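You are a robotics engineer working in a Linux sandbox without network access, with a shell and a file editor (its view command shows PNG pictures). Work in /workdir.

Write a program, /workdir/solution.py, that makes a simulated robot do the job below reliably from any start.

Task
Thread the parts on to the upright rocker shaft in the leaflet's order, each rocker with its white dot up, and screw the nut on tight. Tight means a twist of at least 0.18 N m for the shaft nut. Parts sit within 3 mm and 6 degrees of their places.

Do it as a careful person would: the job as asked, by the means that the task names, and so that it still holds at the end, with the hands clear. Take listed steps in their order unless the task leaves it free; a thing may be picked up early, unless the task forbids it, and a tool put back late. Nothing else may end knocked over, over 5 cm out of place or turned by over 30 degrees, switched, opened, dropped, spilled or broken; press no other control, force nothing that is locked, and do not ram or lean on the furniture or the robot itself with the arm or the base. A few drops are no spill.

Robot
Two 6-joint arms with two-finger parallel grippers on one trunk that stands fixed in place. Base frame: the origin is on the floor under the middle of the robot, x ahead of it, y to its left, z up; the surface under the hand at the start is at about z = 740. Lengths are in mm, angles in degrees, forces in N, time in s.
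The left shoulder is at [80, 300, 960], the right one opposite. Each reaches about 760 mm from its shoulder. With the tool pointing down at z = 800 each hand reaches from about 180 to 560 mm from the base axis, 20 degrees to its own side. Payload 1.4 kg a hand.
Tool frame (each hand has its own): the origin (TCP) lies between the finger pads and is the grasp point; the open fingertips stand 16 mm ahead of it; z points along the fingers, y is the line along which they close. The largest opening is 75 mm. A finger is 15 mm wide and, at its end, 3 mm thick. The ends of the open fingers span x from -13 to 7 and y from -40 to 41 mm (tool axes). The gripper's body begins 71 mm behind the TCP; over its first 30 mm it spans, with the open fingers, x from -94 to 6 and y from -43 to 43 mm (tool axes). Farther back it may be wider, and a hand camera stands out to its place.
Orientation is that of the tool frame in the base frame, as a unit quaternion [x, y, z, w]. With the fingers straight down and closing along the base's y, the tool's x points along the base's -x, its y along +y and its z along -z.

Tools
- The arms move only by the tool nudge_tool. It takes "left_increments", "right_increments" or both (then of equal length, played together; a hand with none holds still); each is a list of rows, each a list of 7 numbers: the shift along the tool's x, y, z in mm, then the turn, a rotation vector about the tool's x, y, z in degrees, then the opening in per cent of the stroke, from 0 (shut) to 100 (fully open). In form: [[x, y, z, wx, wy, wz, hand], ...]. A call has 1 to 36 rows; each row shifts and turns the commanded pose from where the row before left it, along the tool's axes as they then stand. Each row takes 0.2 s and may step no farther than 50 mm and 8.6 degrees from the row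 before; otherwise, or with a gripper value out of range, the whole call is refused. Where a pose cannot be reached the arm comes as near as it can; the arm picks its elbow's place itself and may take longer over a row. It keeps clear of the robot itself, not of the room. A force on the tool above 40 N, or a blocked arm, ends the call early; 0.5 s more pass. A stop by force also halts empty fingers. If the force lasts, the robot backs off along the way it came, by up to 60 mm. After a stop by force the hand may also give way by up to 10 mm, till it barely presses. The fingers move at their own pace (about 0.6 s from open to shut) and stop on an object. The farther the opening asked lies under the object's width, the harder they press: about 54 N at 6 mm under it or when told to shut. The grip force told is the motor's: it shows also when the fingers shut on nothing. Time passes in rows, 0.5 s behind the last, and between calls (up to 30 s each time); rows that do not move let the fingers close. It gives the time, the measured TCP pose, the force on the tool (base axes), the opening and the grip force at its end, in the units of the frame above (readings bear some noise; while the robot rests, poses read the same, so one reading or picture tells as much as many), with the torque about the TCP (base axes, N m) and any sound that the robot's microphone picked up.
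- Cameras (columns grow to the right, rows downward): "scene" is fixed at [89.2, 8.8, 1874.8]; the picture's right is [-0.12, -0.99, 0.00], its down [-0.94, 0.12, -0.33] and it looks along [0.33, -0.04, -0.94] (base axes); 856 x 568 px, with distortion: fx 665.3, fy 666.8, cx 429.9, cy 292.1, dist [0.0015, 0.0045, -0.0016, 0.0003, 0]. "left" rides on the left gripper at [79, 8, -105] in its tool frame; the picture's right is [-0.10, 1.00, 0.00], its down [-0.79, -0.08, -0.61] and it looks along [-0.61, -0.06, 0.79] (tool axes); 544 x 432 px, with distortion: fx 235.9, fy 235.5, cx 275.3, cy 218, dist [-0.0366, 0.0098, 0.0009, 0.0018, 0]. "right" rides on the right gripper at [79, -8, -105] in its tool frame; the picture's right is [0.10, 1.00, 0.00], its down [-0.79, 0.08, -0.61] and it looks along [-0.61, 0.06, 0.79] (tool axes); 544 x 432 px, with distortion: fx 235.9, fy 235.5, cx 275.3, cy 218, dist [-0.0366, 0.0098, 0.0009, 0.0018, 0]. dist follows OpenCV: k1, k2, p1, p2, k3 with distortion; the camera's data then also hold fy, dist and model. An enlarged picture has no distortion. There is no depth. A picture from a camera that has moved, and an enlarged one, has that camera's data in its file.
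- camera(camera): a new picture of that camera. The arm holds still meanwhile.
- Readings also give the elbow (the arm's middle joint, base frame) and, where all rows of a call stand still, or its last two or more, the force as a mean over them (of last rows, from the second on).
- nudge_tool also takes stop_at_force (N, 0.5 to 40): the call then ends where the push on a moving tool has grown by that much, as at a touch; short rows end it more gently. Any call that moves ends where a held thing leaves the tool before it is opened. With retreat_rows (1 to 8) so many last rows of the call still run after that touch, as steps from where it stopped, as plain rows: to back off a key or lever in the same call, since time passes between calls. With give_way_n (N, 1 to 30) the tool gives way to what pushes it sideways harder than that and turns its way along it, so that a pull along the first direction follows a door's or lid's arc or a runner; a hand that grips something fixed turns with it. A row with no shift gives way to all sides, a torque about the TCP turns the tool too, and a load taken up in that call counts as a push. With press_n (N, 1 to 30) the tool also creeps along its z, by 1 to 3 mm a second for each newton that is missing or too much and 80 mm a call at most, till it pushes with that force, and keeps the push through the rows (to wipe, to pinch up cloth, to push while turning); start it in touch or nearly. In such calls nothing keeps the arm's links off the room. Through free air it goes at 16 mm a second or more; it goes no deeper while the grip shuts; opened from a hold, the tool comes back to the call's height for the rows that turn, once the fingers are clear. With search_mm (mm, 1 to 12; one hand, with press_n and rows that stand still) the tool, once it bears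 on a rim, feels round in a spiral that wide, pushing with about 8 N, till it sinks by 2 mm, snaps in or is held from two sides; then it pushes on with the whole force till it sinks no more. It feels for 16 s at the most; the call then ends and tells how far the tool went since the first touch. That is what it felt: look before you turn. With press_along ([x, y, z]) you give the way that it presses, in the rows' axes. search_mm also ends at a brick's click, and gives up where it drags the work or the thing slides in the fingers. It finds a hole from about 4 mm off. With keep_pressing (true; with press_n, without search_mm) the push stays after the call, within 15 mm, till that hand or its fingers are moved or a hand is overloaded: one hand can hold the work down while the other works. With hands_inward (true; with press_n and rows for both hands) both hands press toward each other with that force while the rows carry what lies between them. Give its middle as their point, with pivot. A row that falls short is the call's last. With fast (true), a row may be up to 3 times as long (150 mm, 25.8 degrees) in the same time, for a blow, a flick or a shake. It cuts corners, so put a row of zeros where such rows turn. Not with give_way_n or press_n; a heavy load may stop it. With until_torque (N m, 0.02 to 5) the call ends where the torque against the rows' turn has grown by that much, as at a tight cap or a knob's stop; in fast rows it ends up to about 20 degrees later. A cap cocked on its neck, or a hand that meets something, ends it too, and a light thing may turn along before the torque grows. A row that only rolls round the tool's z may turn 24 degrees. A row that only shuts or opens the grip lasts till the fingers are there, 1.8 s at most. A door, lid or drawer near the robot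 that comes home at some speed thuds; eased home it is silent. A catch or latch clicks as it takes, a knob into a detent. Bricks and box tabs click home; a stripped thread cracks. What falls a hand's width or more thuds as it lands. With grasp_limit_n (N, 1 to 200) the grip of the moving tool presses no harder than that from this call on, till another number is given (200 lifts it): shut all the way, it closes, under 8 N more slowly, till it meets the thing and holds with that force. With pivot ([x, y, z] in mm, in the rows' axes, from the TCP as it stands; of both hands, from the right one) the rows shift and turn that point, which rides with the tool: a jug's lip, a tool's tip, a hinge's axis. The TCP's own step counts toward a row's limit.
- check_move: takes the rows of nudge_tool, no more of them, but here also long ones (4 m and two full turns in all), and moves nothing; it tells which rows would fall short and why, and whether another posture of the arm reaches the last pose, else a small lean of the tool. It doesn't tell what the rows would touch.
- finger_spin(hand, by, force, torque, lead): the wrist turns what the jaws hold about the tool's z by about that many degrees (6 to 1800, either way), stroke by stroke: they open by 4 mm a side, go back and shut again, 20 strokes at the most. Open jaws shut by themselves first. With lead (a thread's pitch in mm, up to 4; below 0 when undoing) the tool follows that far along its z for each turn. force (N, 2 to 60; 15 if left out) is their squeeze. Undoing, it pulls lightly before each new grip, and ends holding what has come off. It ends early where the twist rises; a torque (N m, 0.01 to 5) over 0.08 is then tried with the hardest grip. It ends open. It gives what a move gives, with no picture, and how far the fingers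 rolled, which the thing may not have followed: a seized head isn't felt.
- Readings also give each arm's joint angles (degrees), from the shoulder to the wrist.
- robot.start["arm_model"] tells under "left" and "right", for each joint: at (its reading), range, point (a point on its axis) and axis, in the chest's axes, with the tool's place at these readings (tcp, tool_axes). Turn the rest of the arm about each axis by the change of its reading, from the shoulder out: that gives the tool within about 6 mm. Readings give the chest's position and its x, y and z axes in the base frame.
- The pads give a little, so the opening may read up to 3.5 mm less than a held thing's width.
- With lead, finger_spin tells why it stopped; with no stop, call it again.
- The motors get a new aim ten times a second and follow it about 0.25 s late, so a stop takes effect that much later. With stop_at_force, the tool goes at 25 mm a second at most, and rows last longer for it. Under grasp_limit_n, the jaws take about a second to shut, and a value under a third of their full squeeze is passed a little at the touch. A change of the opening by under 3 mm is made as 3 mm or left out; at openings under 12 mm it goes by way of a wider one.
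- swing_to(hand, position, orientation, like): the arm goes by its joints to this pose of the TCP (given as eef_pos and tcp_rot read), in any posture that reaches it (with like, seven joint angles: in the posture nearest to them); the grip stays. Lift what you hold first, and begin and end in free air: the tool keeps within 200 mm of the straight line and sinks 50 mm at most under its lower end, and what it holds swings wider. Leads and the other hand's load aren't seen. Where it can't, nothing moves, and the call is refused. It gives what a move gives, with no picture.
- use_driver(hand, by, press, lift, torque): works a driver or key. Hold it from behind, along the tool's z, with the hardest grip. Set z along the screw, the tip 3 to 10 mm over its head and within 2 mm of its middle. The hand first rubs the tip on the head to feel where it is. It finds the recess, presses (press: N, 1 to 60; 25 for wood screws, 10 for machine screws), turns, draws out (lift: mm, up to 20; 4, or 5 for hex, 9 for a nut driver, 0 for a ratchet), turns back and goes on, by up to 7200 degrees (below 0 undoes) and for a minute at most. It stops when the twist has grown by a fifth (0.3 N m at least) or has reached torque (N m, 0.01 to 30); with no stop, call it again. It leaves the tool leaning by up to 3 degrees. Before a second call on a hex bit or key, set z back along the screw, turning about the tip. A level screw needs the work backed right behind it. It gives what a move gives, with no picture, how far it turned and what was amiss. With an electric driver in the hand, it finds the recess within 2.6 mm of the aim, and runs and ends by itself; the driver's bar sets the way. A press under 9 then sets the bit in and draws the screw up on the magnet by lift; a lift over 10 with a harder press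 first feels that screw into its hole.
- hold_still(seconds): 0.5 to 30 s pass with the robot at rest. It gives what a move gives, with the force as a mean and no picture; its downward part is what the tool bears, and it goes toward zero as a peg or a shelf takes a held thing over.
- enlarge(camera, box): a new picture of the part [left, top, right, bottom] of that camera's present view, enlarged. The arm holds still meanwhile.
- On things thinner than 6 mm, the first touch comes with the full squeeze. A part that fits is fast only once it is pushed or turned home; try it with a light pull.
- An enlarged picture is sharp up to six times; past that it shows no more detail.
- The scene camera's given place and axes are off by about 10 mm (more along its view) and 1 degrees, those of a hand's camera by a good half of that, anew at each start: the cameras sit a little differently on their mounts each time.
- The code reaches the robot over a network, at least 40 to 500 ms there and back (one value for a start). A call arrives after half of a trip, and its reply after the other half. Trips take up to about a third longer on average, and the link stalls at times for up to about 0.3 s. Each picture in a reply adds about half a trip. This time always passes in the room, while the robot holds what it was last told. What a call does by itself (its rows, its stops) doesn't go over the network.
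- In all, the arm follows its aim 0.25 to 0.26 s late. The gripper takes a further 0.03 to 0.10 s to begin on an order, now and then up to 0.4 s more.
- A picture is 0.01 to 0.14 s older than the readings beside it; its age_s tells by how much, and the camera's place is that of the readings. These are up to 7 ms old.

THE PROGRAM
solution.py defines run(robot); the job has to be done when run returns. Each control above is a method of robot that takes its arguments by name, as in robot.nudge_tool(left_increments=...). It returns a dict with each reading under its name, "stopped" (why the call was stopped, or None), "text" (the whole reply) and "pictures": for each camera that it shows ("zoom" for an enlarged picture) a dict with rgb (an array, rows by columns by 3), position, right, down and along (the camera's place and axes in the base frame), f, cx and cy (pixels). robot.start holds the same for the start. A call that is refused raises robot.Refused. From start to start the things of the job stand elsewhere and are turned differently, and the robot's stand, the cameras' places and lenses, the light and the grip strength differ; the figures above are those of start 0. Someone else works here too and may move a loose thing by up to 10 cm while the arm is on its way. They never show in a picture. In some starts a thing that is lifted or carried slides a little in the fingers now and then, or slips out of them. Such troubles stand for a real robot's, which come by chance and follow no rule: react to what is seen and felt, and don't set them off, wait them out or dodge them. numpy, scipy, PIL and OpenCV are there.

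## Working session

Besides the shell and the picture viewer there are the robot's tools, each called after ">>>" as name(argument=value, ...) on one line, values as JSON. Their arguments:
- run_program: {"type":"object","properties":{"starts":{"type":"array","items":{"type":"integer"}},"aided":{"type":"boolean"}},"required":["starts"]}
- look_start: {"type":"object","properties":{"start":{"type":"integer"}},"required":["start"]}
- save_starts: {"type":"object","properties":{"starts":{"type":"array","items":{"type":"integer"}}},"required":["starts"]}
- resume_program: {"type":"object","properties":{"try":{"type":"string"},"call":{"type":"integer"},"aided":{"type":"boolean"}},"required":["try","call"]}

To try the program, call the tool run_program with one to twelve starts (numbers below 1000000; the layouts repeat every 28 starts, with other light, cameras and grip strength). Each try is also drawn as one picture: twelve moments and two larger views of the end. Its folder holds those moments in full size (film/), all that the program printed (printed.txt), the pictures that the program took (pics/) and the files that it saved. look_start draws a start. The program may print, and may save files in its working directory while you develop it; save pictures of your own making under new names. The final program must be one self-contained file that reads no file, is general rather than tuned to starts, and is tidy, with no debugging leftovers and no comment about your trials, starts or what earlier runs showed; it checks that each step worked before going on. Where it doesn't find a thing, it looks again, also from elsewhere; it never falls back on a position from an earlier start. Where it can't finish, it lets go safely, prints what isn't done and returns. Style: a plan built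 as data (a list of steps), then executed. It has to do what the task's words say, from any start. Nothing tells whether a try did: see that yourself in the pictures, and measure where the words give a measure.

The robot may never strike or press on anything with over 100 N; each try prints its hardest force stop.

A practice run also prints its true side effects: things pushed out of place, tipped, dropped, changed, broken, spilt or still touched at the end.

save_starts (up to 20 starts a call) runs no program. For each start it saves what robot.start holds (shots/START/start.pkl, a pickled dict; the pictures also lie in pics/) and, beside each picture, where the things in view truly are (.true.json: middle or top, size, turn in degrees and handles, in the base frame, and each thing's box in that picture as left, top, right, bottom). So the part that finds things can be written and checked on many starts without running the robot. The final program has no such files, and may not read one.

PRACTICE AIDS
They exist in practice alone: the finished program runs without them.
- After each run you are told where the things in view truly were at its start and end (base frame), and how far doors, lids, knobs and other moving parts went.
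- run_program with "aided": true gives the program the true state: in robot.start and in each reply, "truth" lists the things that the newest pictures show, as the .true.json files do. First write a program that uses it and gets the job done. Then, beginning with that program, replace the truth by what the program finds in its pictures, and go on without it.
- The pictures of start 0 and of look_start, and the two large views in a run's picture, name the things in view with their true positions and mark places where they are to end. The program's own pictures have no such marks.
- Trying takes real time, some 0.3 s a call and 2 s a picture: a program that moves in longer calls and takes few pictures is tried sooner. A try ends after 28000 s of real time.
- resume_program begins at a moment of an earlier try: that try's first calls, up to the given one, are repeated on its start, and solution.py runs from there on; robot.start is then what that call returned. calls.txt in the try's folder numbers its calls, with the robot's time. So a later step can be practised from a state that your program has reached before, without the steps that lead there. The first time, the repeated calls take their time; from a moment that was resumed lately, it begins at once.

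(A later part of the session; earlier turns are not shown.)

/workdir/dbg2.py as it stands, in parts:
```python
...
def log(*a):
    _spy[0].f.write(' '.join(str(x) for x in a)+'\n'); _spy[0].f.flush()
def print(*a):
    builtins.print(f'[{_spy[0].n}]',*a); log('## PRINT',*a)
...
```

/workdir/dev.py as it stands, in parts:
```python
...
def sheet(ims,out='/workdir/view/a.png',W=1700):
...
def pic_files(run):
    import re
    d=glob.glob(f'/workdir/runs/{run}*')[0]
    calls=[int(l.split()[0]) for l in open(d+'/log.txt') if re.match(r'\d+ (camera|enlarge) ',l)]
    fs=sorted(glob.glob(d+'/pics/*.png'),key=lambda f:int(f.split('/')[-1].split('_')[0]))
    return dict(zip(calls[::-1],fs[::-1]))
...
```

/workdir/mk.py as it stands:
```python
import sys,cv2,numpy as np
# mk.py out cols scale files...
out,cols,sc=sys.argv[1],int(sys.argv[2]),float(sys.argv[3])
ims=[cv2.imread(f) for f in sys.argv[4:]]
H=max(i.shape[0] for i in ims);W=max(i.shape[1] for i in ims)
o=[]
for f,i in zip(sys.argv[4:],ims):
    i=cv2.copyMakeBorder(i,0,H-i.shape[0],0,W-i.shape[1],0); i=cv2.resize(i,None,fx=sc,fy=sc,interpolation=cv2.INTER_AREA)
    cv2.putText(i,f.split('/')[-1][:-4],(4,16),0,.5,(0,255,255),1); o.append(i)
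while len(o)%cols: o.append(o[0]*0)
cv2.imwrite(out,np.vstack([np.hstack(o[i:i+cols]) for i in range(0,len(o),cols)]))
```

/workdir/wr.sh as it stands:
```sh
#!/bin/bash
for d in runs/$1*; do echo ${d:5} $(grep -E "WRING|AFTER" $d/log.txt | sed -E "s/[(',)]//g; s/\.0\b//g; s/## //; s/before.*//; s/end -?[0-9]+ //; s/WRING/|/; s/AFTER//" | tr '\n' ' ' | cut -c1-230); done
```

>>> run_program(starts=[512,513,514,515,516,517,518,519,520,527], aided=true)

```text
start 512: the program ran to its end; ended at 1299 s after 594 calls; force stops 0; side effects: none; picture: runs/073_start512/film.png
truly, at the start (base frame, mm): inlet rocker middle [261.0, 205.0, 747.0], turned 115.0 degrees; shaft pedestal middle [472.0, 262.0, 749.0], turned -10.0 degrees; exhaust rocker middle [414.0, -214.0, 747.0], turned -35.0 degrees; spacer spring middle [335.0, 227.0, 750.0], turned -108.0 degrees; inlet rocker middle [303.0, 315.0, 747.0], turned -32.0 degrees; shaft pedestal middle [556.0, -57.0, 749.0], turned 3.0 degrees; exhaust rocker middle [564.0, 59.0, 747.0], turned 118.0 degrees; spacer spring middle [298.0, 81.0, 750.0], turned 140.0 degrees; inlet rocker middle [397.0, -40.0, 747.0], turned -142.0 degrees; shaft pedestal middle [394.0, 335.0, 749.0], turned -38.0 degrees; exhaust rocker middle [506.0, 159.0, 747.0], turned 109.0 degrees; end collar middle [430.0, 201.0, 744.0], turned 180.0 degrees; shaft nut middle [293.0, -19.0, 747.0], turned 100.0 degrees; new nozzle middle [435.0, -280.0, 767.0], turned 90.0 degrees; new spacer middle [345.0, -280.0, 746.0], turned 90.0 degrees; rusty spacer middle [535.0, -280.0, 746.0], turned 90.0 degrees
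truly, at the end (base frame, mm): inlet rocker middle [406.0, 88.0, 909.0], turned -90.0 degrees; shaft pedestal middle [396.0, 90.0, 859.0], turned -90.0 degrees; exhaust rocker middle [406.0, 86.0, 809.0], turned -89.0 degrees; spacer spring middle [405.0, 90.0, 892.0], turned -128.0 degrees; inlet rocker middle [405.0, 87.0, 843.0], turned -90.0 degrees; shaft pedestal middle [396.0, 90.0, 925.0], turned -90.0 degrees; exhaust rocker middle [406.0, 86.0, 875.0], turned -88.0 degrees; spacer spring middle [405.0, 90.0, 826.0], turned 118.0 degrees; inlet rocker middle [405.0, 88.0, 777.0], turned -91.0 degrees; shaft pedestal middle [396.0, 90.0, 793.0], turned -90.0 degrees; exhaust rocker middle [406.0, 86.0, 941.0], turned -90.0 degrees; end collar middle [405.0, 90.0, 951.0], turned 119.0 degrees; shaft nut middle [405.0, 90.0, 962.0], turned 105.0 degrees; scrap tray middle [405.0, -700.0, 755.0], turned -90.0 degrees; new spacer middle [345.0, -280.0, 746.0], turned 90.0 degrees; right spares cupboard door middle [479.0, 738.0, 920.0], turned to 0.0 degrees (shut 0.0, open 105.0)
truly, parts that move: right spares cupboard door turns from 0 (shut) to 105 (open) degrees: 0 at the start, 0 to 0 on the way, 0 at the end
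[594] cpu 206

start 513: the program ran to its end; ended at 1980 s after 689 calls; force stops 0; side effects: none; picture: runs/073_start513/film.png
truly, at the start (base frame, mm): inlet rocker middle [436.0, -27.0, 747.0], turned -11.0 degrees; shaft pedestal middle [424.0, 88.0, 749.0], turned 128.0 degrees; exhaust rocker middle [302.0, -415.0, 747.0], turned -175.0 degrees; spacer spring middle [413.0, -231.0, 750.0], turned -126.0 degrees; inlet rocker middle [328.0, 109.0, 747.0], turned -30.0 degrees; shaft pedestal middle [530.0, -5.0, 749.0], turned -129.0 degrees; exhaust rocker middle [625.0, -350.0, 747.0], turned -175.0 degrees; spacer spring middle [275.0, -120.0, 750.0], turned 34.0 degrees; inlet rocker middle [433.0, -298.0, 747.0], turned 54.0 degrees; shaft pedestal middle [531.0, 105.0, 749.0], turned -73.0 degrees; exhaust rocker middle [260.0, -257.0, 747.0], turned -58.0 degrees; end collar middle [336.0, 9.0, 744.0], turned 131.0 degrees; shaft nut middle [498.0, -144.0, 747.0], turned 81.0 degrees; new nozzle middle [435.0, -480.0, 767.0], turned 90.0 degrees; new spacer middle [345.0, -480.0, 746.0], turned 90.0 degrees; rusty spacer middle [535.0, -480.0, 746.0], turned 90.0 degrees
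truly, at the end (base frame, mm): inlet rocker middle [405.0, -112.0, 777.0], turned -90.0 degrees; shaft pedestal middle [396.0, -111.0, 877.0], turned -86.0 degrees; exhaust rocker middle [302.0, -415.0, 747.0], turned -175.0 degrees; spacer spring middle [405.0, -110.0, 826.0], turned -135.0 degrees; inlet rocker middle [406.0, -112.0, 843.0], turned -85.0 degrees; shaft pedestal middle [396.0, -112.0, 859.0], turned -74.0 degrees; exhaust rocker middle [625.0, -350.0, 747.0], turned -175.0 degrees; spacer spring middle [275.0, -120.0, 750.0], turned 34.0 degrees; inlet rocker middle [433.0, -298.0, 747.0], turned 54.0 degrees; shaft pedestal middle [396.0, -110.0, 793.0], turned -90.0 degrees; exhaust rocker middle [406.0, -114.0, 809.0], turned -88.0 degrees; end collar middle [336.0, 9.0, 744.0], turned 131.0 degrees; shaft nut middle [498.0, -144.0, 747.0], turned 81.0 degrees; new spacer middle [345.0, -480.0, 746.0], turned 90.0 degrees; right spares cupboard door middle [479.0, 538.0, 920.0], turned to 0.0 degrees (shut 0.0, open 105.0); new nozzle middle [435.0, -480.0, 767.0], turned 90.0 degrees
truly, parts that move: right spares cupboard door turns from 0 (shut) to 105 (open) degrees: 0 at the start, 0 to 0 on the way, 0 at the end
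[134] set the pedestal in its place: the pedestal is not to be made out on the shaft
[342] thread on a pedestal: the pedestal does not go down the shaft
[387] set the pedestal in its place: the pedestal does not go down the shaft
[437] set the pedestal in its place: the pedestal does not go down the shaft
[488] set the pedestal in its place: the pedestal does not go down the shaft
[537] set the pedestal in its place: the pedestal does not go down the shaft
[584] set the pedestal in its place: the pedestal does not go down the shaft
[606] set the pedestal in its place: the pedestal is not to be made out on the shaft
[626] set the pedestal in its place: the pedestal is not to be made out on the shaft
[672] set the pedestal in its place: the pedestal does not go down the shaft
[689] Not done: set the pedestal in its place, thread on a red exhaust rocker, set the red exhaust rocker in its place, thread on a spring, set the spring in its place, thread on a blue inlet rocker, set the blue inlet rocker in its place, thread on a pedestal, set the pedestal in its place, thread on a red exhaust rocker, set the red exhaust rocker in its place, thread on a collar, set the collar in its place, start the nut on its thread, screw the nut on tight
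[689] cpu 805

start 514: the program ran to its end; ended at 1316 s after 585 calls; force stops 0; side effects: none; picture: runs/073_start514/film.png
truly, at the start (base frame, mm): inlet rocker middle [508.0, 92.0, 747.0], turned 22.0 degrees; shaft pedestal middle [382.0, 257.0, 749.0], turned -105.0 degrees; exhaust rocker middle [343.0, -222.0, 747.0], turned -54.0 degrees; spacer spring middle [262.0, -182.0, 750.0], turned -114.0 degrees; inlet rocker middle [618.0, 252.0, 747.0], turned 80.0 degrees; shaft pedestal middle [448.0, -141.0, 749.0], turned -173.0 degrees; exhaust rocker middle [318.0, -74.0, 747.0], turned 179.0 degrees; spacer spring middle [321.0, 97.0, 750.0], turned -11.0 degrees; inlet rocker middle [309.0, 167.0, 747.0], turned 20.0 degrees; shaft pedestal middle [548.0, 260.0, 749.0], turned -169.0 degrees; exhaust rocker middle [529.0, 163.0, 747.0], turned 180.0 degrees; end collar middle [521.0, -28.0, 744.0], turned -42.0 degrees; shaft nut middle [531.0, -127.0, 747.0], turned 172.0 degrees; new nozzle middle [435.0, -330.0, 767.0], turned 90.0 degrees; new spacer middle [345.0, -330.0, 746.0], turned 90.0 degrees; rusty spacer middle [535.0, -330.0, 746.0], turned 90.0 degrees
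truly, at the end (base frame, mm): inlet rocker middle [405.0, 38.0, 777.0], turned -88.0 degrees; shaft pedestal middle [396.0, 40.0, 793.0], turned -90.0 degrees; exhaust rocker middle [406.0, 36.0, 809.0], turned -90.0 degrees; spacer spring middle [405.0, 40.0, 892.0], turned -112.0 degrees; inlet rocker middle [406.0, 38.0, 909.0], turned -90.0 degrees; shaft pedestal middle [396.0, 40.0, 925.0], turned -91.0 degrees; exhaust rocker middle [406.0, 36.0, 875.0], turned -89.0 degrees; spacer spring middle [405.0, 40.0, 826.0], turned -47.0 degrees; inlet rocker middle [405.0, 38.0, 843.0], turned -90.0 degrees; shaft pedestal middle [396.0, 40.0, 859.0], turned -91.0 degrees; exhaust rocker middle [406.0, 36.0, 941.0], turned -91.0 degrees; end collar middle [405.0, 40.0, 952.0], turned -60.0 degrees; shaft nut middle [405.0, 40.0, 963.0], turned -172.0 degrees; right spares cupboard door middle [479.0, 688.0, 920.0], turned to 0.0 degrees (shut 0.0, open 105.0); new spacer middle [345.0, -330.0, 746.0], turned 90.0 degrees
truly, parts that move: right spares cupboard door turns from 0 (shut) to 105 (open) degrees: 0 at the start, 0 to 0 on the way, 0 at the end
[191] thread on a blue inlet rocker: the blue inlet rocker is not where it lay
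[585] cpu 274

start 515: the program ran to its end; ended at 1669 s after 691 calls; force stops 0; side effects: none; picture: runs/073_start515/film.png
truly, at the start (base frame, mm): inlet rocker middle [471.0, 7.0, 747.0], turned 122.0 degrees; shaft pedestal middle [595.0, -136.0, 749.0], turned -170.0 degrees; exhaust rocker middle [304.0, -100.0, 747.0], turned 69.0 degrees; spacer spring middle [411.0, 111.0, 750.0], turned -108.0 degrees; inlet rocker middle [541.0, 58.0, 747.0], turned -92.0 degrees; shaft pedestal middle [264.0, -229.0, 749.0], turned -111.0 degrees; exhaust rocker middle [561.0, -278.0, 747.0], turned -176.0 degrees; spacer spring middle [388.0, -363.0, 750.0], turned 52.0 degrees; inlet rocker middle [574.0, -53.0, 747.0], turned 101.0 degrees; shaft pedestal middle [483.0, -140.0, 749.0], turned 24.0 degrees; exhaust rocker middle [477.0, -275.0, 747.0], turned 120.0 degrees; end collar middle [380.0, -204.0, 744.0], turned 37.0 degrees; shaft nut middle [471.0, -358.0, 747.0], turned 24.0 degrees; new nozzle middle [435.0, -480.0, 767.0], turned 90.0 degrees; new spacer middle [345.0, -480.0, 746.0], turned 90.0 degrees; rusty spacer middle [535.0, -480.0, 746.0], turned 90.0 degrees
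truly, at the end (base frame, mm): inlet rocker middle [406.0, -112.0, 843.0], turned -88.0 degrees; shaft pedestal middle [395.0, -110.0, 925.0], turned -90.0 degrees; exhaust rocker middle [406.0, -115.0, 941.0], turned -90.0 degrees; spacer spring middle [405.0, -110.0, 826.0], turned -168.0 degrees; inlet rocker middle [405.0, -112.0, 777.0], turned -90.0 degrees; shaft pedestal middle [396.0, -110.0, 793.0], turned -89.0 degrees; exhaust rocker middle [406.0, -115.0, 809.0], turned -88.0 degrees; spacer spring middle [405.0, -110.0, 892.0], turned 70.0 degrees; inlet rocker middle [405.0, -113.0, 909.0], turned -90.0 degrees; shaft pedestal middle [396.0, -110.0, 859.0], turned -90.0 degrees; exhaust rocker middle [406.0, -114.0, 875.0], turned -90.0 degrees; end collar middle [405.0, -110.0, 952.0], turned -42.0 degrees; shaft nut middle [405.0, -110.0, 963.0], turned 64.0 degrees; new spacer middle [345.0, -480.0, 746.0], turned 90.0 degrees; right spares cupboard door middle [479.0, 538.0, 920.0], turned to 0.0 degrees (shut 0.0, open 105.0); new nozzle middle [435.0, -480.0, 767.0], turned 90.0 degrees
truly, parts that move: right spares cupboard door turns from 0 (shut) to 105 (open) degrees: 0 at the start, 0 to 0 on the way, 0 at the end
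[53] make room round the shaft: the pedestal is not where it lay
[437] thread on a blue inlet rocker: the blue inlet rocker is not to be made out in the hand
[691] cpu 412

start 516: the program ran to its end; ended at 1423 s after 623 calls; force stops 0; side effects: none; picture: runs/073_start516/film.png
truly, at the start (base frame, mm): inlet rocker middle [543.0, -93.0, 747.0], turned 30.0 degrees; shaft pedestal middle [558.0, 104.0, 749.0], turned 171.0 degrees; exhaust rocker middle [327.0, -83.0, 747.0], turned -66.0 degrees; spacer spring middle [249.0, 66.0, 750.0], turned -31.0 degrees; inlet rocker middle [443.0, 102.0, 747.0], turned -75.0 degrees; shaft pedestal middle [489.0, -304.0, 749.0], turned 135.0 degrees; exhaust rocker middle [339.0, -335.0, 747.0], turned 25.0 degrees; spacer spring middle [254.0, -44.0, 750.0], turned 167.0 degrees; inlet rocker middle [381.0, 158.0, 747.0], turned 102.0 degrees; shaft pedestal middle [302.0, 148.0, 749.0], turned -118.0 degrees; exhaust rocker middle [348.0, -179.0, 747.0], turned -163.0 degrees; end collar middle [481.0, -26.0, 744.0], turned -41.0 degrees; shaft nut middle [577.0, -237.0, 747.0], turned -178.0 degrees; new nozzle middle [435.0, -430.0, 767.0], turned 90.0 degrees; new spacer middle [345.0, -430.0, 746.0], turned 90.0 degrees; sooty nozzle middle [545.0, -510.0, 767.0], turned 90.0 degrees
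truly, at the end (base frame, mm): inlet rocker middle [405.0, -63.0, 843.0], turned -89.0 degrees; shaft pedestal middle [396.0, -61.0, 859.0], turned -89.0 degrees; exhaust rocker middle [406.0, -64.0, 809.0], turned -89.0 degrees; spacer spring middle [405.0, -60.0, 826.0], turned -118.0 degrees; inlet rocker middle [405.0, -62.0, 777.0], turned -90.0 degrees; shaft pedestal middle [396.0, -60.0, 925.0], turned -89.0 degrees; exhaust rocker middle [406.0, -64.0, 941.0], turned -89.0 degrees; spacer spring middle [405.0, -60.0, 892.0], turned 82.0 degrees; inlet rocker middle [406.0, -62.0, 909.0], turned -89.0 degrees; shaft pedestal middle [396.0, -60.0, 793.0], turned -90.0 degrees; exhaust rocker middle [405.0, -64.0, 875.0], turned -89.0 degrees; end collar middle [405.0, -60.0, 952.0], turned -132.0 degrees; shaft nut middle [405.0, -60.0, 963.0], turned -150.0 degrees; new spacer middle [345.0, -430.0, 746.0], turned 90.0 degrees; right spares cupboard door middle [479.0, 588.0, 920.0], turned to 0.0 degrees (shut 0.0, open 105.0); new nozzle middle [435.0, -430.0, 767.0], turned 90.0 degrees
truly, parts that move: right spares cupboard door turns from 0 (shut) to 105 (open) degrees: 0 at the start, 0 to 0 on the way, 0 at the end
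[623] cpu 247

start 517: the program ran to its end; ended at 2043 s after 777 calls; force stops 0; side effects: none; picture: runs/073_start517/film.png
truly, at the start (base frame, mm): inlet rocker middle [316.0, 102.0, 747.0], turned 129.0 degrees; shaft pedestal middle [602.0, 298.0, 749.0], turned 81.0 degrees; exhaust rocker middle [400.0, -164.0, 747.0], turned -88.0 degrees; spacer spring middle [355.0, -11.0, 750.0], turned -56.0 degrees; inlet rocker middle [372.0, 235.0, 747.0], turned -57.0 degrees; shaft pedestal middle [486.0, 241.0, 749.0], turned 29.0 degrees; exhaust rocker middle [296.0, -185.0, 747.0], turned -167.0 degrees; spacer spring middle [272.0, 196.0, 750.0], turned -153.0 degrees; inlet rocker middle [583.0, 70.0, 747.0], turned -38.0 degrees; shaft pedestal middle [479.0, 317.0, 749.0], turned 105.0 degrees; exhaust rocker middle [549.0, -12.0, 747.0], turned 140.0 degrees; end collar middle [617.0, -83.0, 744.0], turned -93.0 degrees; shaft nut middle [338.0, -63.0, 747.0], turned -178.0 degrees; new nozzle middle [435.0, -280.0, 767.0], turned 90.0 degrees; new spacer middle [345.0, -280.0, 746.0], turned 90.0 degrees; rusty spacer middle [535.0, -280.0, 746.0], turned 90.0 degrees
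truly, at the end (base frame, mm): inlet rocker middle [406.0, 88.0, 909.0], turned -91.0 degrees; shaft pedestal middle [395.0, 90.0, 793.0], turned -90.0 degrees; exhaust rocker middle [406.0, 86.0, 809.0], turned -90.0 degrees; spacer spring middle [405.0, 90.0, 826.0], turned -92.0 degrees; inlet rocker middle [406.0, 88.0, 843.0], turned -90.0 degrees; shaft pedestal middle [396.0, 90.0, 925.0], turned -90.0 degrees; exhaust rocker middle [406.0, 86.0, 941.0], turned -90.0 degrees; spacer spring middle [406.0, 90.0, 892.0], turned 165.0 degrees; inlet rocker middle [406.0, 88.0, 777.0], turned -88.0 degrees; shaft pedestal middle [396.0, 90.0, 859.0], turned -90.0 degrees; exhaust rocker middle [406.0, 86.0, 875.0], turned -88.0 degrees; end collar middle [405.0, 90.0, 952.0], turned -91.0 degrees; shaft nut middle [405.0, 90.0, 963.0], turned 165.0 degrees; scrap tray middle [405.0, -700.0, 755.0], turned -90.0 degrees; new spacer middle [345.0, -280.0, 746.0], turned 90.0 degrees
truly, parts that move: right spares cupboard door turns from 0 (shut) to 105 (open) degrees: 0 at the start, 0 to 0 on the way, 0 at the end
[468] thread on a red exhaust rocker: the right hand was stopped: stopped in row 5 (right hand): the held thing left the tool; the commanded pose is now the measured one
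[589] thread on a red exhaust rocker: no good hold on a red exhaust rocker was found
[777] cpu 356

start 518: the program ran to its end; ended at 1817 s after 713 calls; force stops 0; side effects: none; picture: runs/073_start518/film.png
truly, at the start (base frame, mm): inlet rocker middle [425.0, 107.0, 747.0], turned -83.0 degrees; shaft pedestal middle [337.0, 206.0, 749.0], turned -60.0 degrees; exhaust rocker middle [534.0, -205.0, 747.0], turned 90.0 degrees; spacer spring middle [344.0, -184.0, 750.0], turned -28.0 degrees; inlet rocker middle [493.0, 160.0, 747.0], turned 56.0 degrees; shaft pedestal middle [532.0, -297.0, 749.0], turned 156.0 degrees; exhaust rocker middle [469.0, -164.0, 747.0], turned 67.0 degrees; spacer spring middle [314.0, 132.0, 750.0], turned 84.0 degrees; inlet rocker middle [619.0, -191.0, 747.0], turned -81.0 degrees; shaft pedestal middle [603.0, -111.0, 749.0], turned -89.0 degrees; exhaust rocker middle [333.0, -43.0, 747.0], turned 135.0 degrees; end collar middle [427.0, -335.0, 744.0], turned 37.0 degrees; shaft nut middle [502.0, 83.0, 747.0], turned -119.0 degrees; new spacer middle [395.0, -380.0, 746.0], turned 90.0 degrees; new nozzle middle [485.0, -380.0, 767.0], turned 90.0 degrees; rusty spacer middle [585.0, -380.0, 746.0], turned 90.0 degrees
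truly, at the end (base frame, mm): inlet rocker middle [456.0, -12.0, 777.0], turned -88.0 degrees; shaft pedestal middle [446.0, -10.0, 859.0], turned -89.0 degrees; exhaust rocker middle [455.0, -14.0, 875.0], turned -89.0 degrees; spacer spring middle [455.0, -10.0, 826.0], turned -28.0 degrees; inlet rocker middle [456.0, -13.0, 843.0], turned -88.0 degrees; shaft pedestal middle [446.0, -10.0, 925.0], turned -90.0 degrees; exhaust rocker middle [456.0, -14.0, 941.0], turned -90.0 degrees; spacer spring middle [455.0, -10.0, 892.0], turned 62.0 degrees; inlet rocker middle [455.0, -13.0, 909.0], turned -89.0 degrees; shaft pedestal middle [446.0, -10.0, 793.0], turned -89.0 degrees; exhaust rocker middle [456.0, -14.0, 809.0], turned -90.0 degrees; end collar middle [455.0, -10.0, 952.0], turned 112.0 degrees; shaft nut middle [455.0, -10.0, 963.0], turned -161.0 degrees; new spacer middle [395.0, -380.0, 746.0], turned 90.0 degrees
truly, parts that move: right spares cupboard door turns from 0 (shut) to 105 (open) degrees: 0 at the start, 0 to 0 on the way, 0 at the end
[565] start the nut on its thread: the nut is not where it lay
[713] cpu 452

start 519: the program ran to its end; ended at 1709 s after 728 calls; force stops 0; side effects: none; picture: runs/073_start519/film.png
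truly, at the start (base frame, mm): inlet rocker middle [336.0, 3.0, 747.0], turned 55.0 degrees; shaft pedestal middle [634.0, -95.0, 749.0], turned 14.0 degrees; exhaust rocker middle [534.0, -205.0, 747.0], turned 103.0 degrees; spacer spring middle [596.0, 63.0, 750.0], turned 142.0 degrees; inlet rocker middle [352.0, 112.0, 747.0], turned -141.0 degrees; shaft pedestal middle [473.0, -13.0, 749.0], turned -144.0 degrees; exhaust rocker middle [353.0, -93.0, 747.0], turned 84.0 degrees; spacer spring middle [350.0, -309.0, 750.0], turned 75.0 degrees; inlet rocker middle [443.0, 119.0, 747.0], turned 67.0 degrees; shaft pedestal middle [531.0, 68.0, 749.0], turned 14.0 degrees; exhaust rocker middle [431.0, -335.0, 747.0], turned 29.0 degrees; end collar middle [598.0, -11.0, 744.0], turned 48.0 degrees; shaft nut middle [517.0, -333.0, 747.0], turned -73.0 degrees; new spacer middle [395.0, -480.0, 746.0], turned 90.0 degrees; new nozzle middle [485.0, -480.0, 767.0], turned 90.0 degrees; rusty spacer middle [585.0, -480.0, 746.0], turned 90.0 degrees
truly, at the end (base frame, mm): inlet rocker middle [456.0, -112.0, 909.0], turned -90.0 degrees; shaft pedestal middle [446.0, -110.0, 925.0], turned -89.0 degrees; exhaust rocker middle [456.0, -114.0, 809.0], turned -91.0 degrees; spacer spring middle [455.0, -110.0, 892.0], turned 89.0 degrees; inlet rocker middle [456.0, -112.0, 777.0], turned -88.0 degrees; shaft pedestal middle [446.0, -110.0, 793.0], turned -89.0 degrees; exhaust rocker middle [456.0, -114.0, 941.0], turned -89.0 degrees; inlet rocker middle [455.0, -112.0, 843.0], turned -89.0 degrees; shaft pedestal middle [446.0, -110.0, 859.0], turned -89.0 degrees; exhaust rocker middle [456.0, -114.0, 875.0], turned -89.0 degrees; end collar middle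 [455.0, -110.0, 952.0], turned 32.0 degrees; shaft nut middle [455.0, -110.0, 963.0], turned -76.0 degrees; new spacer middle [395.0, -480.0, 746.0], turned 90.0 degrees; right spares cupboard door middle [529.0, 538.0, 920.0], turned to 0.0 degrees (shut 0.0, open 105.0)
truly, parts that move: right spares cupboard door turns from 0 (shut) to 105 (open) degrees: 0 at the start, 0 to 0 on the way, 0 at the end
[383] thread on a pedestal: the pedestal lies otherwise than it did
[404] thread on a pedestal: the pedestal lies otherwise than it did
[444] thread on a pedestal: the pedestal lies otherwise than it did
[465] thread on a pedestal: the pedestal lies otherwise than it did
[728] cpu 451

start 520: the program ran to its end; ended at 1549 s after 597 calls; force stops 0; side effects: none; picture: runs/073_start520/film.png
truly, at the start (base frame, mm): inlet rocker middle [336.0, 135.0, 747.0], turned -127.0 degrees; shaft pedestal middle [621.0, 261.0, 749.0], turned 135.0 degrees; exhaust rocker middle [524.0, -193.0, 747.0], turned -78.0 degrees; spacer spring middle [311.0, -90.0, 750.0], turned 113.0 degrees; inlet rocker middle [419.0, 244.0, 747.0], turned 76.0 degrees; shaft pedestal middle [301.0, 28.0, 749.0], turned 89.0 degrees; exhaust rocker middle [393.0, -87.0, 747.0], turned 46.0 degrees; spacer spring middle [530.0, -12.0, 750.0], turned 16.0 degrees; inlet rocker middle [242.0, -44.0, 747.0], turned -86.0 degrees; shaft pedestal middle [531.0, 257.0, 749.0], turned 64.0 degrees; exhaust rocker middle [483.0, 151.0, 747.0], turned -91.0 degrees; end collar middle [251.0, 214.0, 744.0], turned -56.0 degrees; shaft nut middle [577.0, -22.0, 747.0], turned 86.0 degrees; new nozzle middle [435.0, -330.0, 767.0], turned 90.0 degrees; new spacer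 middle [345.0, -330.0, 746.0], turned 90.0 degrees; rusty spacer middle [535.0, -330.0, 746.0], turned 90.0 degrees
truly, at the end (base frame, mm): inlet rocker middle [405.0, 38.0, 843.0], turned -88.0 degrees; shaft pedestal middle [396.0, 40.0, 925.0], turned -89.0 degrees; exhaust rocker middle [406.0, 36.0, 941.0], turned -89.0 degrees; inlet rocker middle [406.0, 37.0, 909.0], turned -89.0 degrees; shaft pedestal middle [396.0, 40.0, 793.0], turned -89.0 degrees; exhaust rocker middle [406.0, 36.0, 875.0], turned -88.0 degrees; spacer spring middle [405.0, 40.0, 892.0], turned 19.0 degrees; inlet rocker middle [405.0, 37.0, 777.0], turned -89.0 degrees; shaft pedestal middle [396.0, 40.0, 859.0], turned -88.0 degrees; exhaust rocker middle [406.0, 36.0, 809.0], turned -89.0 degrees; end collar middle [405.0, 41.0, 952.0], turned -123.0 degrees; shaft nut middle [405.0, 40.0, 963.0], turned 102.0 degrees; new spacer middle [345.0, -330.0, 746.0], turned 90.0 degrees; right spares cupboard door middle [479.0, 688.0, 920.0], turned to 0.0 degrees (shut 0.0, open 105.0)
truly, parts that move: right spares cupboard door turns from 0 (shut) to 105 (open) degrees: 0 at the start, 0 to 0 on the way, 0 at the end
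[597] cpu 191

start 527: the program ran to its end; ended at 1260 s after 596 calls; force stops 0; side effects: none; picture: runs/073_start527/film.png
truly, at the start (base frame, mm): inlet rocker middle [606.0, -245.0, 747.0], turned 95.0 degrees; shaft pedestal middle [452.0, -129.0, 749.0], turned -173.0 degrees; exhaust rocker middle [399.0, -235.0, 747.0], turned 30.0 degrees; spacer spring middle [686.0, -309.0, 750.0], turned 41.0 degrees; inlet rocker middle [333.0, -420.0, 747.0], turned 125.0 degrees; shaft pedestal middle [383.0, -583.0, 749.0], turned 11.0 degrees; exhaust rocker middle [240.0, -320.0, 747.0], turned 174.0 degrees; spacer spring middle [439.0, -430.0, 750.0], turned -47.0 degrees; inlet rocker middle [592.0, -360.0, 747.0], turned -115.0 degrees; shaft pedestal middle [410.0, -486.0, 749.0], turned -33.0 degrees; exhaust rocker middle [250.0, -533.0, 747.0], turned 148.0 degrees; end collar middle [271.0, -206.0, 744.0], turned -177.0 degrees; shaft nut middle [291.0, -474.0, 747.0], turned -56.0 degrees; new nozzle middle [145.0, -612.0, 767.0], turned 45.0 degrees; rusty spacer middle [216.0, -682.0, 746.0], turned 45.0 degrees; sooty nozzle middle [166.0, -746.0, 767.0], turned 45.0 degrees
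truly, at the end (base frame, mm): inlet rocker middle [384.0, -330.0, 909.0], turned -135.0 degrees; shaft pedestal middle [379.0, -323.0, 859.0], turned -135.0 degrees; exhaust rocker middle [383.0, -332.0, 941.0], turned -135.0 degrees; spacer spring middle [386.0, -329.0, 892.0], turned -8.0 degrees; inlet rocker middle [385.0, -331.0, 777.0], turned -133.0 degrees; shaft pedestal middle [379.0, -322.0, 925.0], turned -136.0 degrees; exhaust rocker middle [383.0, -332.0, 809.0], turned -135.0 degrees; inlet rocker middle [384.0, -331.0, 843.0], turned -134.0 degrees; shaft pedestal middle [378.0, -323.0, 793.0], turned -134.0 degrees; exhaust rocker middle [383.0, -332.0, 875.0], turned -134.0 degrees; end collar middle [385.0, -329.0, 951.0], turned 38.0 degrees; shaft nut middle [385.0, -329.0, 962.0], turned -20.0 degrees; new spacer middle [81.0, -548.0, 746.0], turned 45.0 degrees; new nozzle middle [145.0, -612.0, 767.0], turned 45.0 degrees; rusty spacer middle [216.0, -682.0, 746.0], turned 45.0 degrees; sooty nozzle middle [166.0, -746.0, 767.0], turned 45.0 degrees
truly, parts that move: right spares cupboard door turns from 0 (shut) to 105 (open) degrees: 0 at the start, 0 to 0 on the way, 0 at the end
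[596] cpu 234
```

```bash
cd /workdir; ./wr.sh 073; grep -E "STEP|stack|PRINT|choice|find_on_shaft|see_on_shaft" runs/073_start513/log.txt | cut -c1-175 | sed -n 6,52p
```

```text
073_start512 | 16 0.15 0.15 gf 49.4 [exh -88 sha 160] | 4 None 0.31 gf 49 [exh -90 sha 105]
073_start513
073_start514 | 16 0.15 0.15 gf 59.5 [exh -89 sha -115] | 4 None 0.43 gf 60.1 [exh -91 sha -172]
073_start515 | 16 0.15 0.15 gf 54 [exh -89 sha 102] | 4 None 0.15 gf 53.8 [exh -89 sha 65] | 4 None 0.34 gf 54.2 [exh -90 sha 64]
073_start516 | 16 0.15 0.15 gf 59.6 [exh -88 sha -103] | 4 None 0.42 gf 60 [exh -89 sha -150]
073_start517 | 16 0.15 0.15 gf 49.9 [exh -89 sha -143] | 4 None 0.33 gf 49.8 [exh -90 sha 165]
073_start518 | 16 0.15 0.15 gf 56.9 [exh -88 sha -125] | 4 None 0.49 gf 57.3 [exh -90 sha -161]
073_start519 | 16 0.15 0.15 gf 50.3 [exh -88 sha -18] | 4 None 0.39 gf 50.2 [exh -89 sha -76]
073_start520 | 16 0.15 0.15 gf 52.9 [exh -88 sha 141] | 4 None 0.4 gf 53.2 [exh -89 sha 102]
073_start527 | 16 0.15 0.15 gf 58.9 [exh -133 sha 38] | 4 None 0.34 gf 59.1 [exh -135 sha -20]
## STEP 5 thread on a blue inlet rocker at call 63
## choice take blue inlet rocker [ 346. -263.] -32 left (0, 45, 0) m15.1 (12.1, -89.0, -89.0, 60.0, 0.0) cpu0.7
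# best d057 find_on_shaft q0.58 [ 400.9 -110.6  769.7] yaw -91.4 tilt 0.6
## stack blue inlet rocker [ 1.9 -2.1] truth [('inl', 777.0, -90.0, 0)]
## STEP 6 set the blue inlet rocker in its place at call 95
## STEP 7 thread on a pedestal at call 95
## choice take pedestal [536.  99.] -74 left (82, 40, 8) m8.1 (6.7, -21.2, -6.6, 60.0, 0.0) cpu0.3
# best d068 find_on_shaft q0.49 [ 400.7 -110.6  782.8] yaw -91.3 tilt 0.8
## stack pedestal [ 0.5 -2. ] truth [('inl', 777.0, -90.0, 0), ('sha', 793.0, -90.0, 4)]
## STEP 8 set the pedestal in its place at call 128
# fit d069 see_on_shaft q0.30 d [-0.6 -3.  -3.2 -0.2  1.1  0.8] 
## PRINT set the pedestal in its place: the pedestal is not to be made out on the shaft
# best d095 find_on_shaft q0.50 [ 400.7 -110.6  782.7] yaw -91.2 tilt 0.8
## stack pedestal [ 0.3 -1.9] truth [('inl', 777.0, -90.0, 0), ('sha', 793.0, -90.0, 4)]
## STEP 9 thread on a red exhaust rocker at call 155
## choice take red exhaust rocker [ 254. -248.] -59 left (-16, 35, 16) m16.1 (13.2, -50.3, -104.3, 60.0, 0.0) cpu0.4
# best d106 find_on_shaft q0.58 [ 401.4 -111.   801.6] yaw -89.7 tilt 0.6
## stack red exhaust rocker [ 3.2 -0.4] truth [('inl', 777.0, -90.0, 0), ('sha', 793.0, -90.0, 0), ('exh', 809.0, -89.0, 0)]
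## STEP 10 set the red exhaust rocker in its place at call 190
## STEP 11 thread on a spring at call 190
## choice take spring [ 407. -229.] -12 right (30, 30, 0) m19.5 (15.0, -0.8, -0.8, 60.0, 0.0) cpu0.2
# best d113 find_on_shaft q0.87 [ 401.5 -110.2  816. ] yaw -83.4 tilt 0.4
## stack spring [2.5 5.9] truth [('inl', 777.0, -90.0, 0), ('sha', 793.0, -90.0, 0), ('exh', 809.0, -89.0, 0), ('spa', 826.0, -137.0, 0)]
## STEP 12 set the spring in its place at call 217
## STEP 13 thread on a blue inlet rocker at call 217
## choice take blue inlet rocker [328. 106.] -31 left (0, 35, 0) m17.6 (13.7, -50.3, -87.5, 60.0, 0.0) cpu0.5
# best d124 find_on_shaft q0.59 [ 401.4 -110.5  835.9] yaw -89.2 tilt 0.6
## stack blue inlet rocker [2.9 0.1] truth [('inl', 777.0, -90.0, 0), ('sha', 793.0, -90.0, 0), ('exh', 809.0, -89.0, 0), ('spa', 826.0, -137.0, 0), ('inl', 843.0, -88.0, 0)]
## STEP 14 set the blue inlet rocker in its place at call 248
## STEP 15 thread on a pedestal at call 248
## choice take pedestal [530. -15.] -130 left (82, 35, 8) m15.6 (12.3, -50.3, -5.2, 60.0, 0.0) cpu0.3
# best d135 find_on_shaft q0.40 [ 400.6 -110.1  848.9] yaw -90.2 tilt 1.1
# best d136 find_on_shaft q0.42 [ 398.7 -108.6  856.2] yaw -90.2 tilt 0.7
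## stack pedestal None truth [('inl', 777.0, -90.0, 0), ('sha', 793.0, -90.0, 0), ('exh', 809.0, -89.0, 0), ('spa', 826.0, -137.0, 0), ('inl', 843.0, -88.0, 0), ('sha', 859.0,
## choice lay pedestal [416.  78.] 125 right (-90, 30, 0) m4.9 (array([274., -40.]), 180) cpu5.0
## choice take pedestal [280. -39.] 178 left (98, 40, 8) m17.1 (13.6, -29.9, 10.8, 60.0, 0.0) cpu0.3
## PRINT thread on a pedestal: the pedestal does not go down the shaft
# best d176 find_on_shaft q0.66 [ 405.  -113.7  851.9] yaw -88.7 tilt 1.1
## stack pedestal [17.7  0.7] truth [('inl', 777.0, -90.0, 0), ('sha', 793.0, -90.0, 0), ('exh', 809.0, -89.0, 0), ('spa', 826.0, -137.0, 0), ('inl', 843.0, -89.0, 0), ('sha',
## STEP 16 set the pedestal in its place at call 358
# fit d177 see_on_shaft q0.63 d [-0.  -1.   0.5  0.2 -2.   0.9] 
## PRINT set the pedestal in its place: the pedestal does not go down the shaft
# best d196 find_on_shaft q0.66 [ 405.2 -113.5  852. ] yaw -88.0 tilt 1.1
## stack pedestal [18.   1.3] truth [('inl', 777.0, -90.0, 0), ('sha', 793.0, -90.0, 0), ('exh', 809.0, -88.0, 0), ('spa', 826.0, -136.0, 0), ('inl', 843.0, -87.0, 0), ('sha',
# fit d197 see_on_shaft q0.68 d [ 0.   0.7  0.6  0.5 -1.9  1.4] 
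## PRINT set the pedestal in its place: the pedestal does not go down the shaft
# best d218 find_on_shaft q0.67 [ 405.2 -113.7  852.5] yaw -90.0 tilt 0.8
```

```bash
cd /workdir && d=runs/073_start513; cat $d/pics/000_scene.json | cut -c1-330; echo; python3 mk.py view/a.png 4 0.8 $d/d057_*.jpg $d/d068_*.jpg $d/d135_*.jpg $d/d176_*.jpg; cat > t95.py <<'EOF'
from dev import *
run='073_start513'; pf=pic_files(run)
import re
calls=[int(l.split()[0]) for l in open(f'runs/{run}/log.txt') if re.match(r"\d+ enlarge .*scene",l)]
print([c for c in calls if 240<c<300])
ims=[cv2.imread(pf[c]) for c in (128,248,[c for c in calls if c>270][0])]
ims=[cv2.resize(i,None,fx=.6,fy=.6) for i in ims]+[cv2.resize(cv2.imread(f'runs/{run}/pics/000_scene.png'),None,fx=.6,fy=.6)]+[cv2.resize(cv2.imread(glob.glob(f'runs/{run}/d{n}_*')[0]),None,fx=f,fy=f) for n,f in(('068',1),('135',1),('069',.6))]
sheet(ims)
EOF
python3 t95.py
```

```text
{"position": [125.5, 106.8, 1821.6], "right": [-0.6224, -0.7827, 0.0], "down": [-0.7289, 0.5796, -0.3644], "along": [0.2852, -0.2268, -0.9312], "f": 629.8, "cx": 429.9, "cy": 292.1, "fy": 631.2, "dist": [0.0015, 0.0045, -0.0016, 0.0003, 0], "model": "radial", "age_s": 0.14}

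[248, 280, 299]
```

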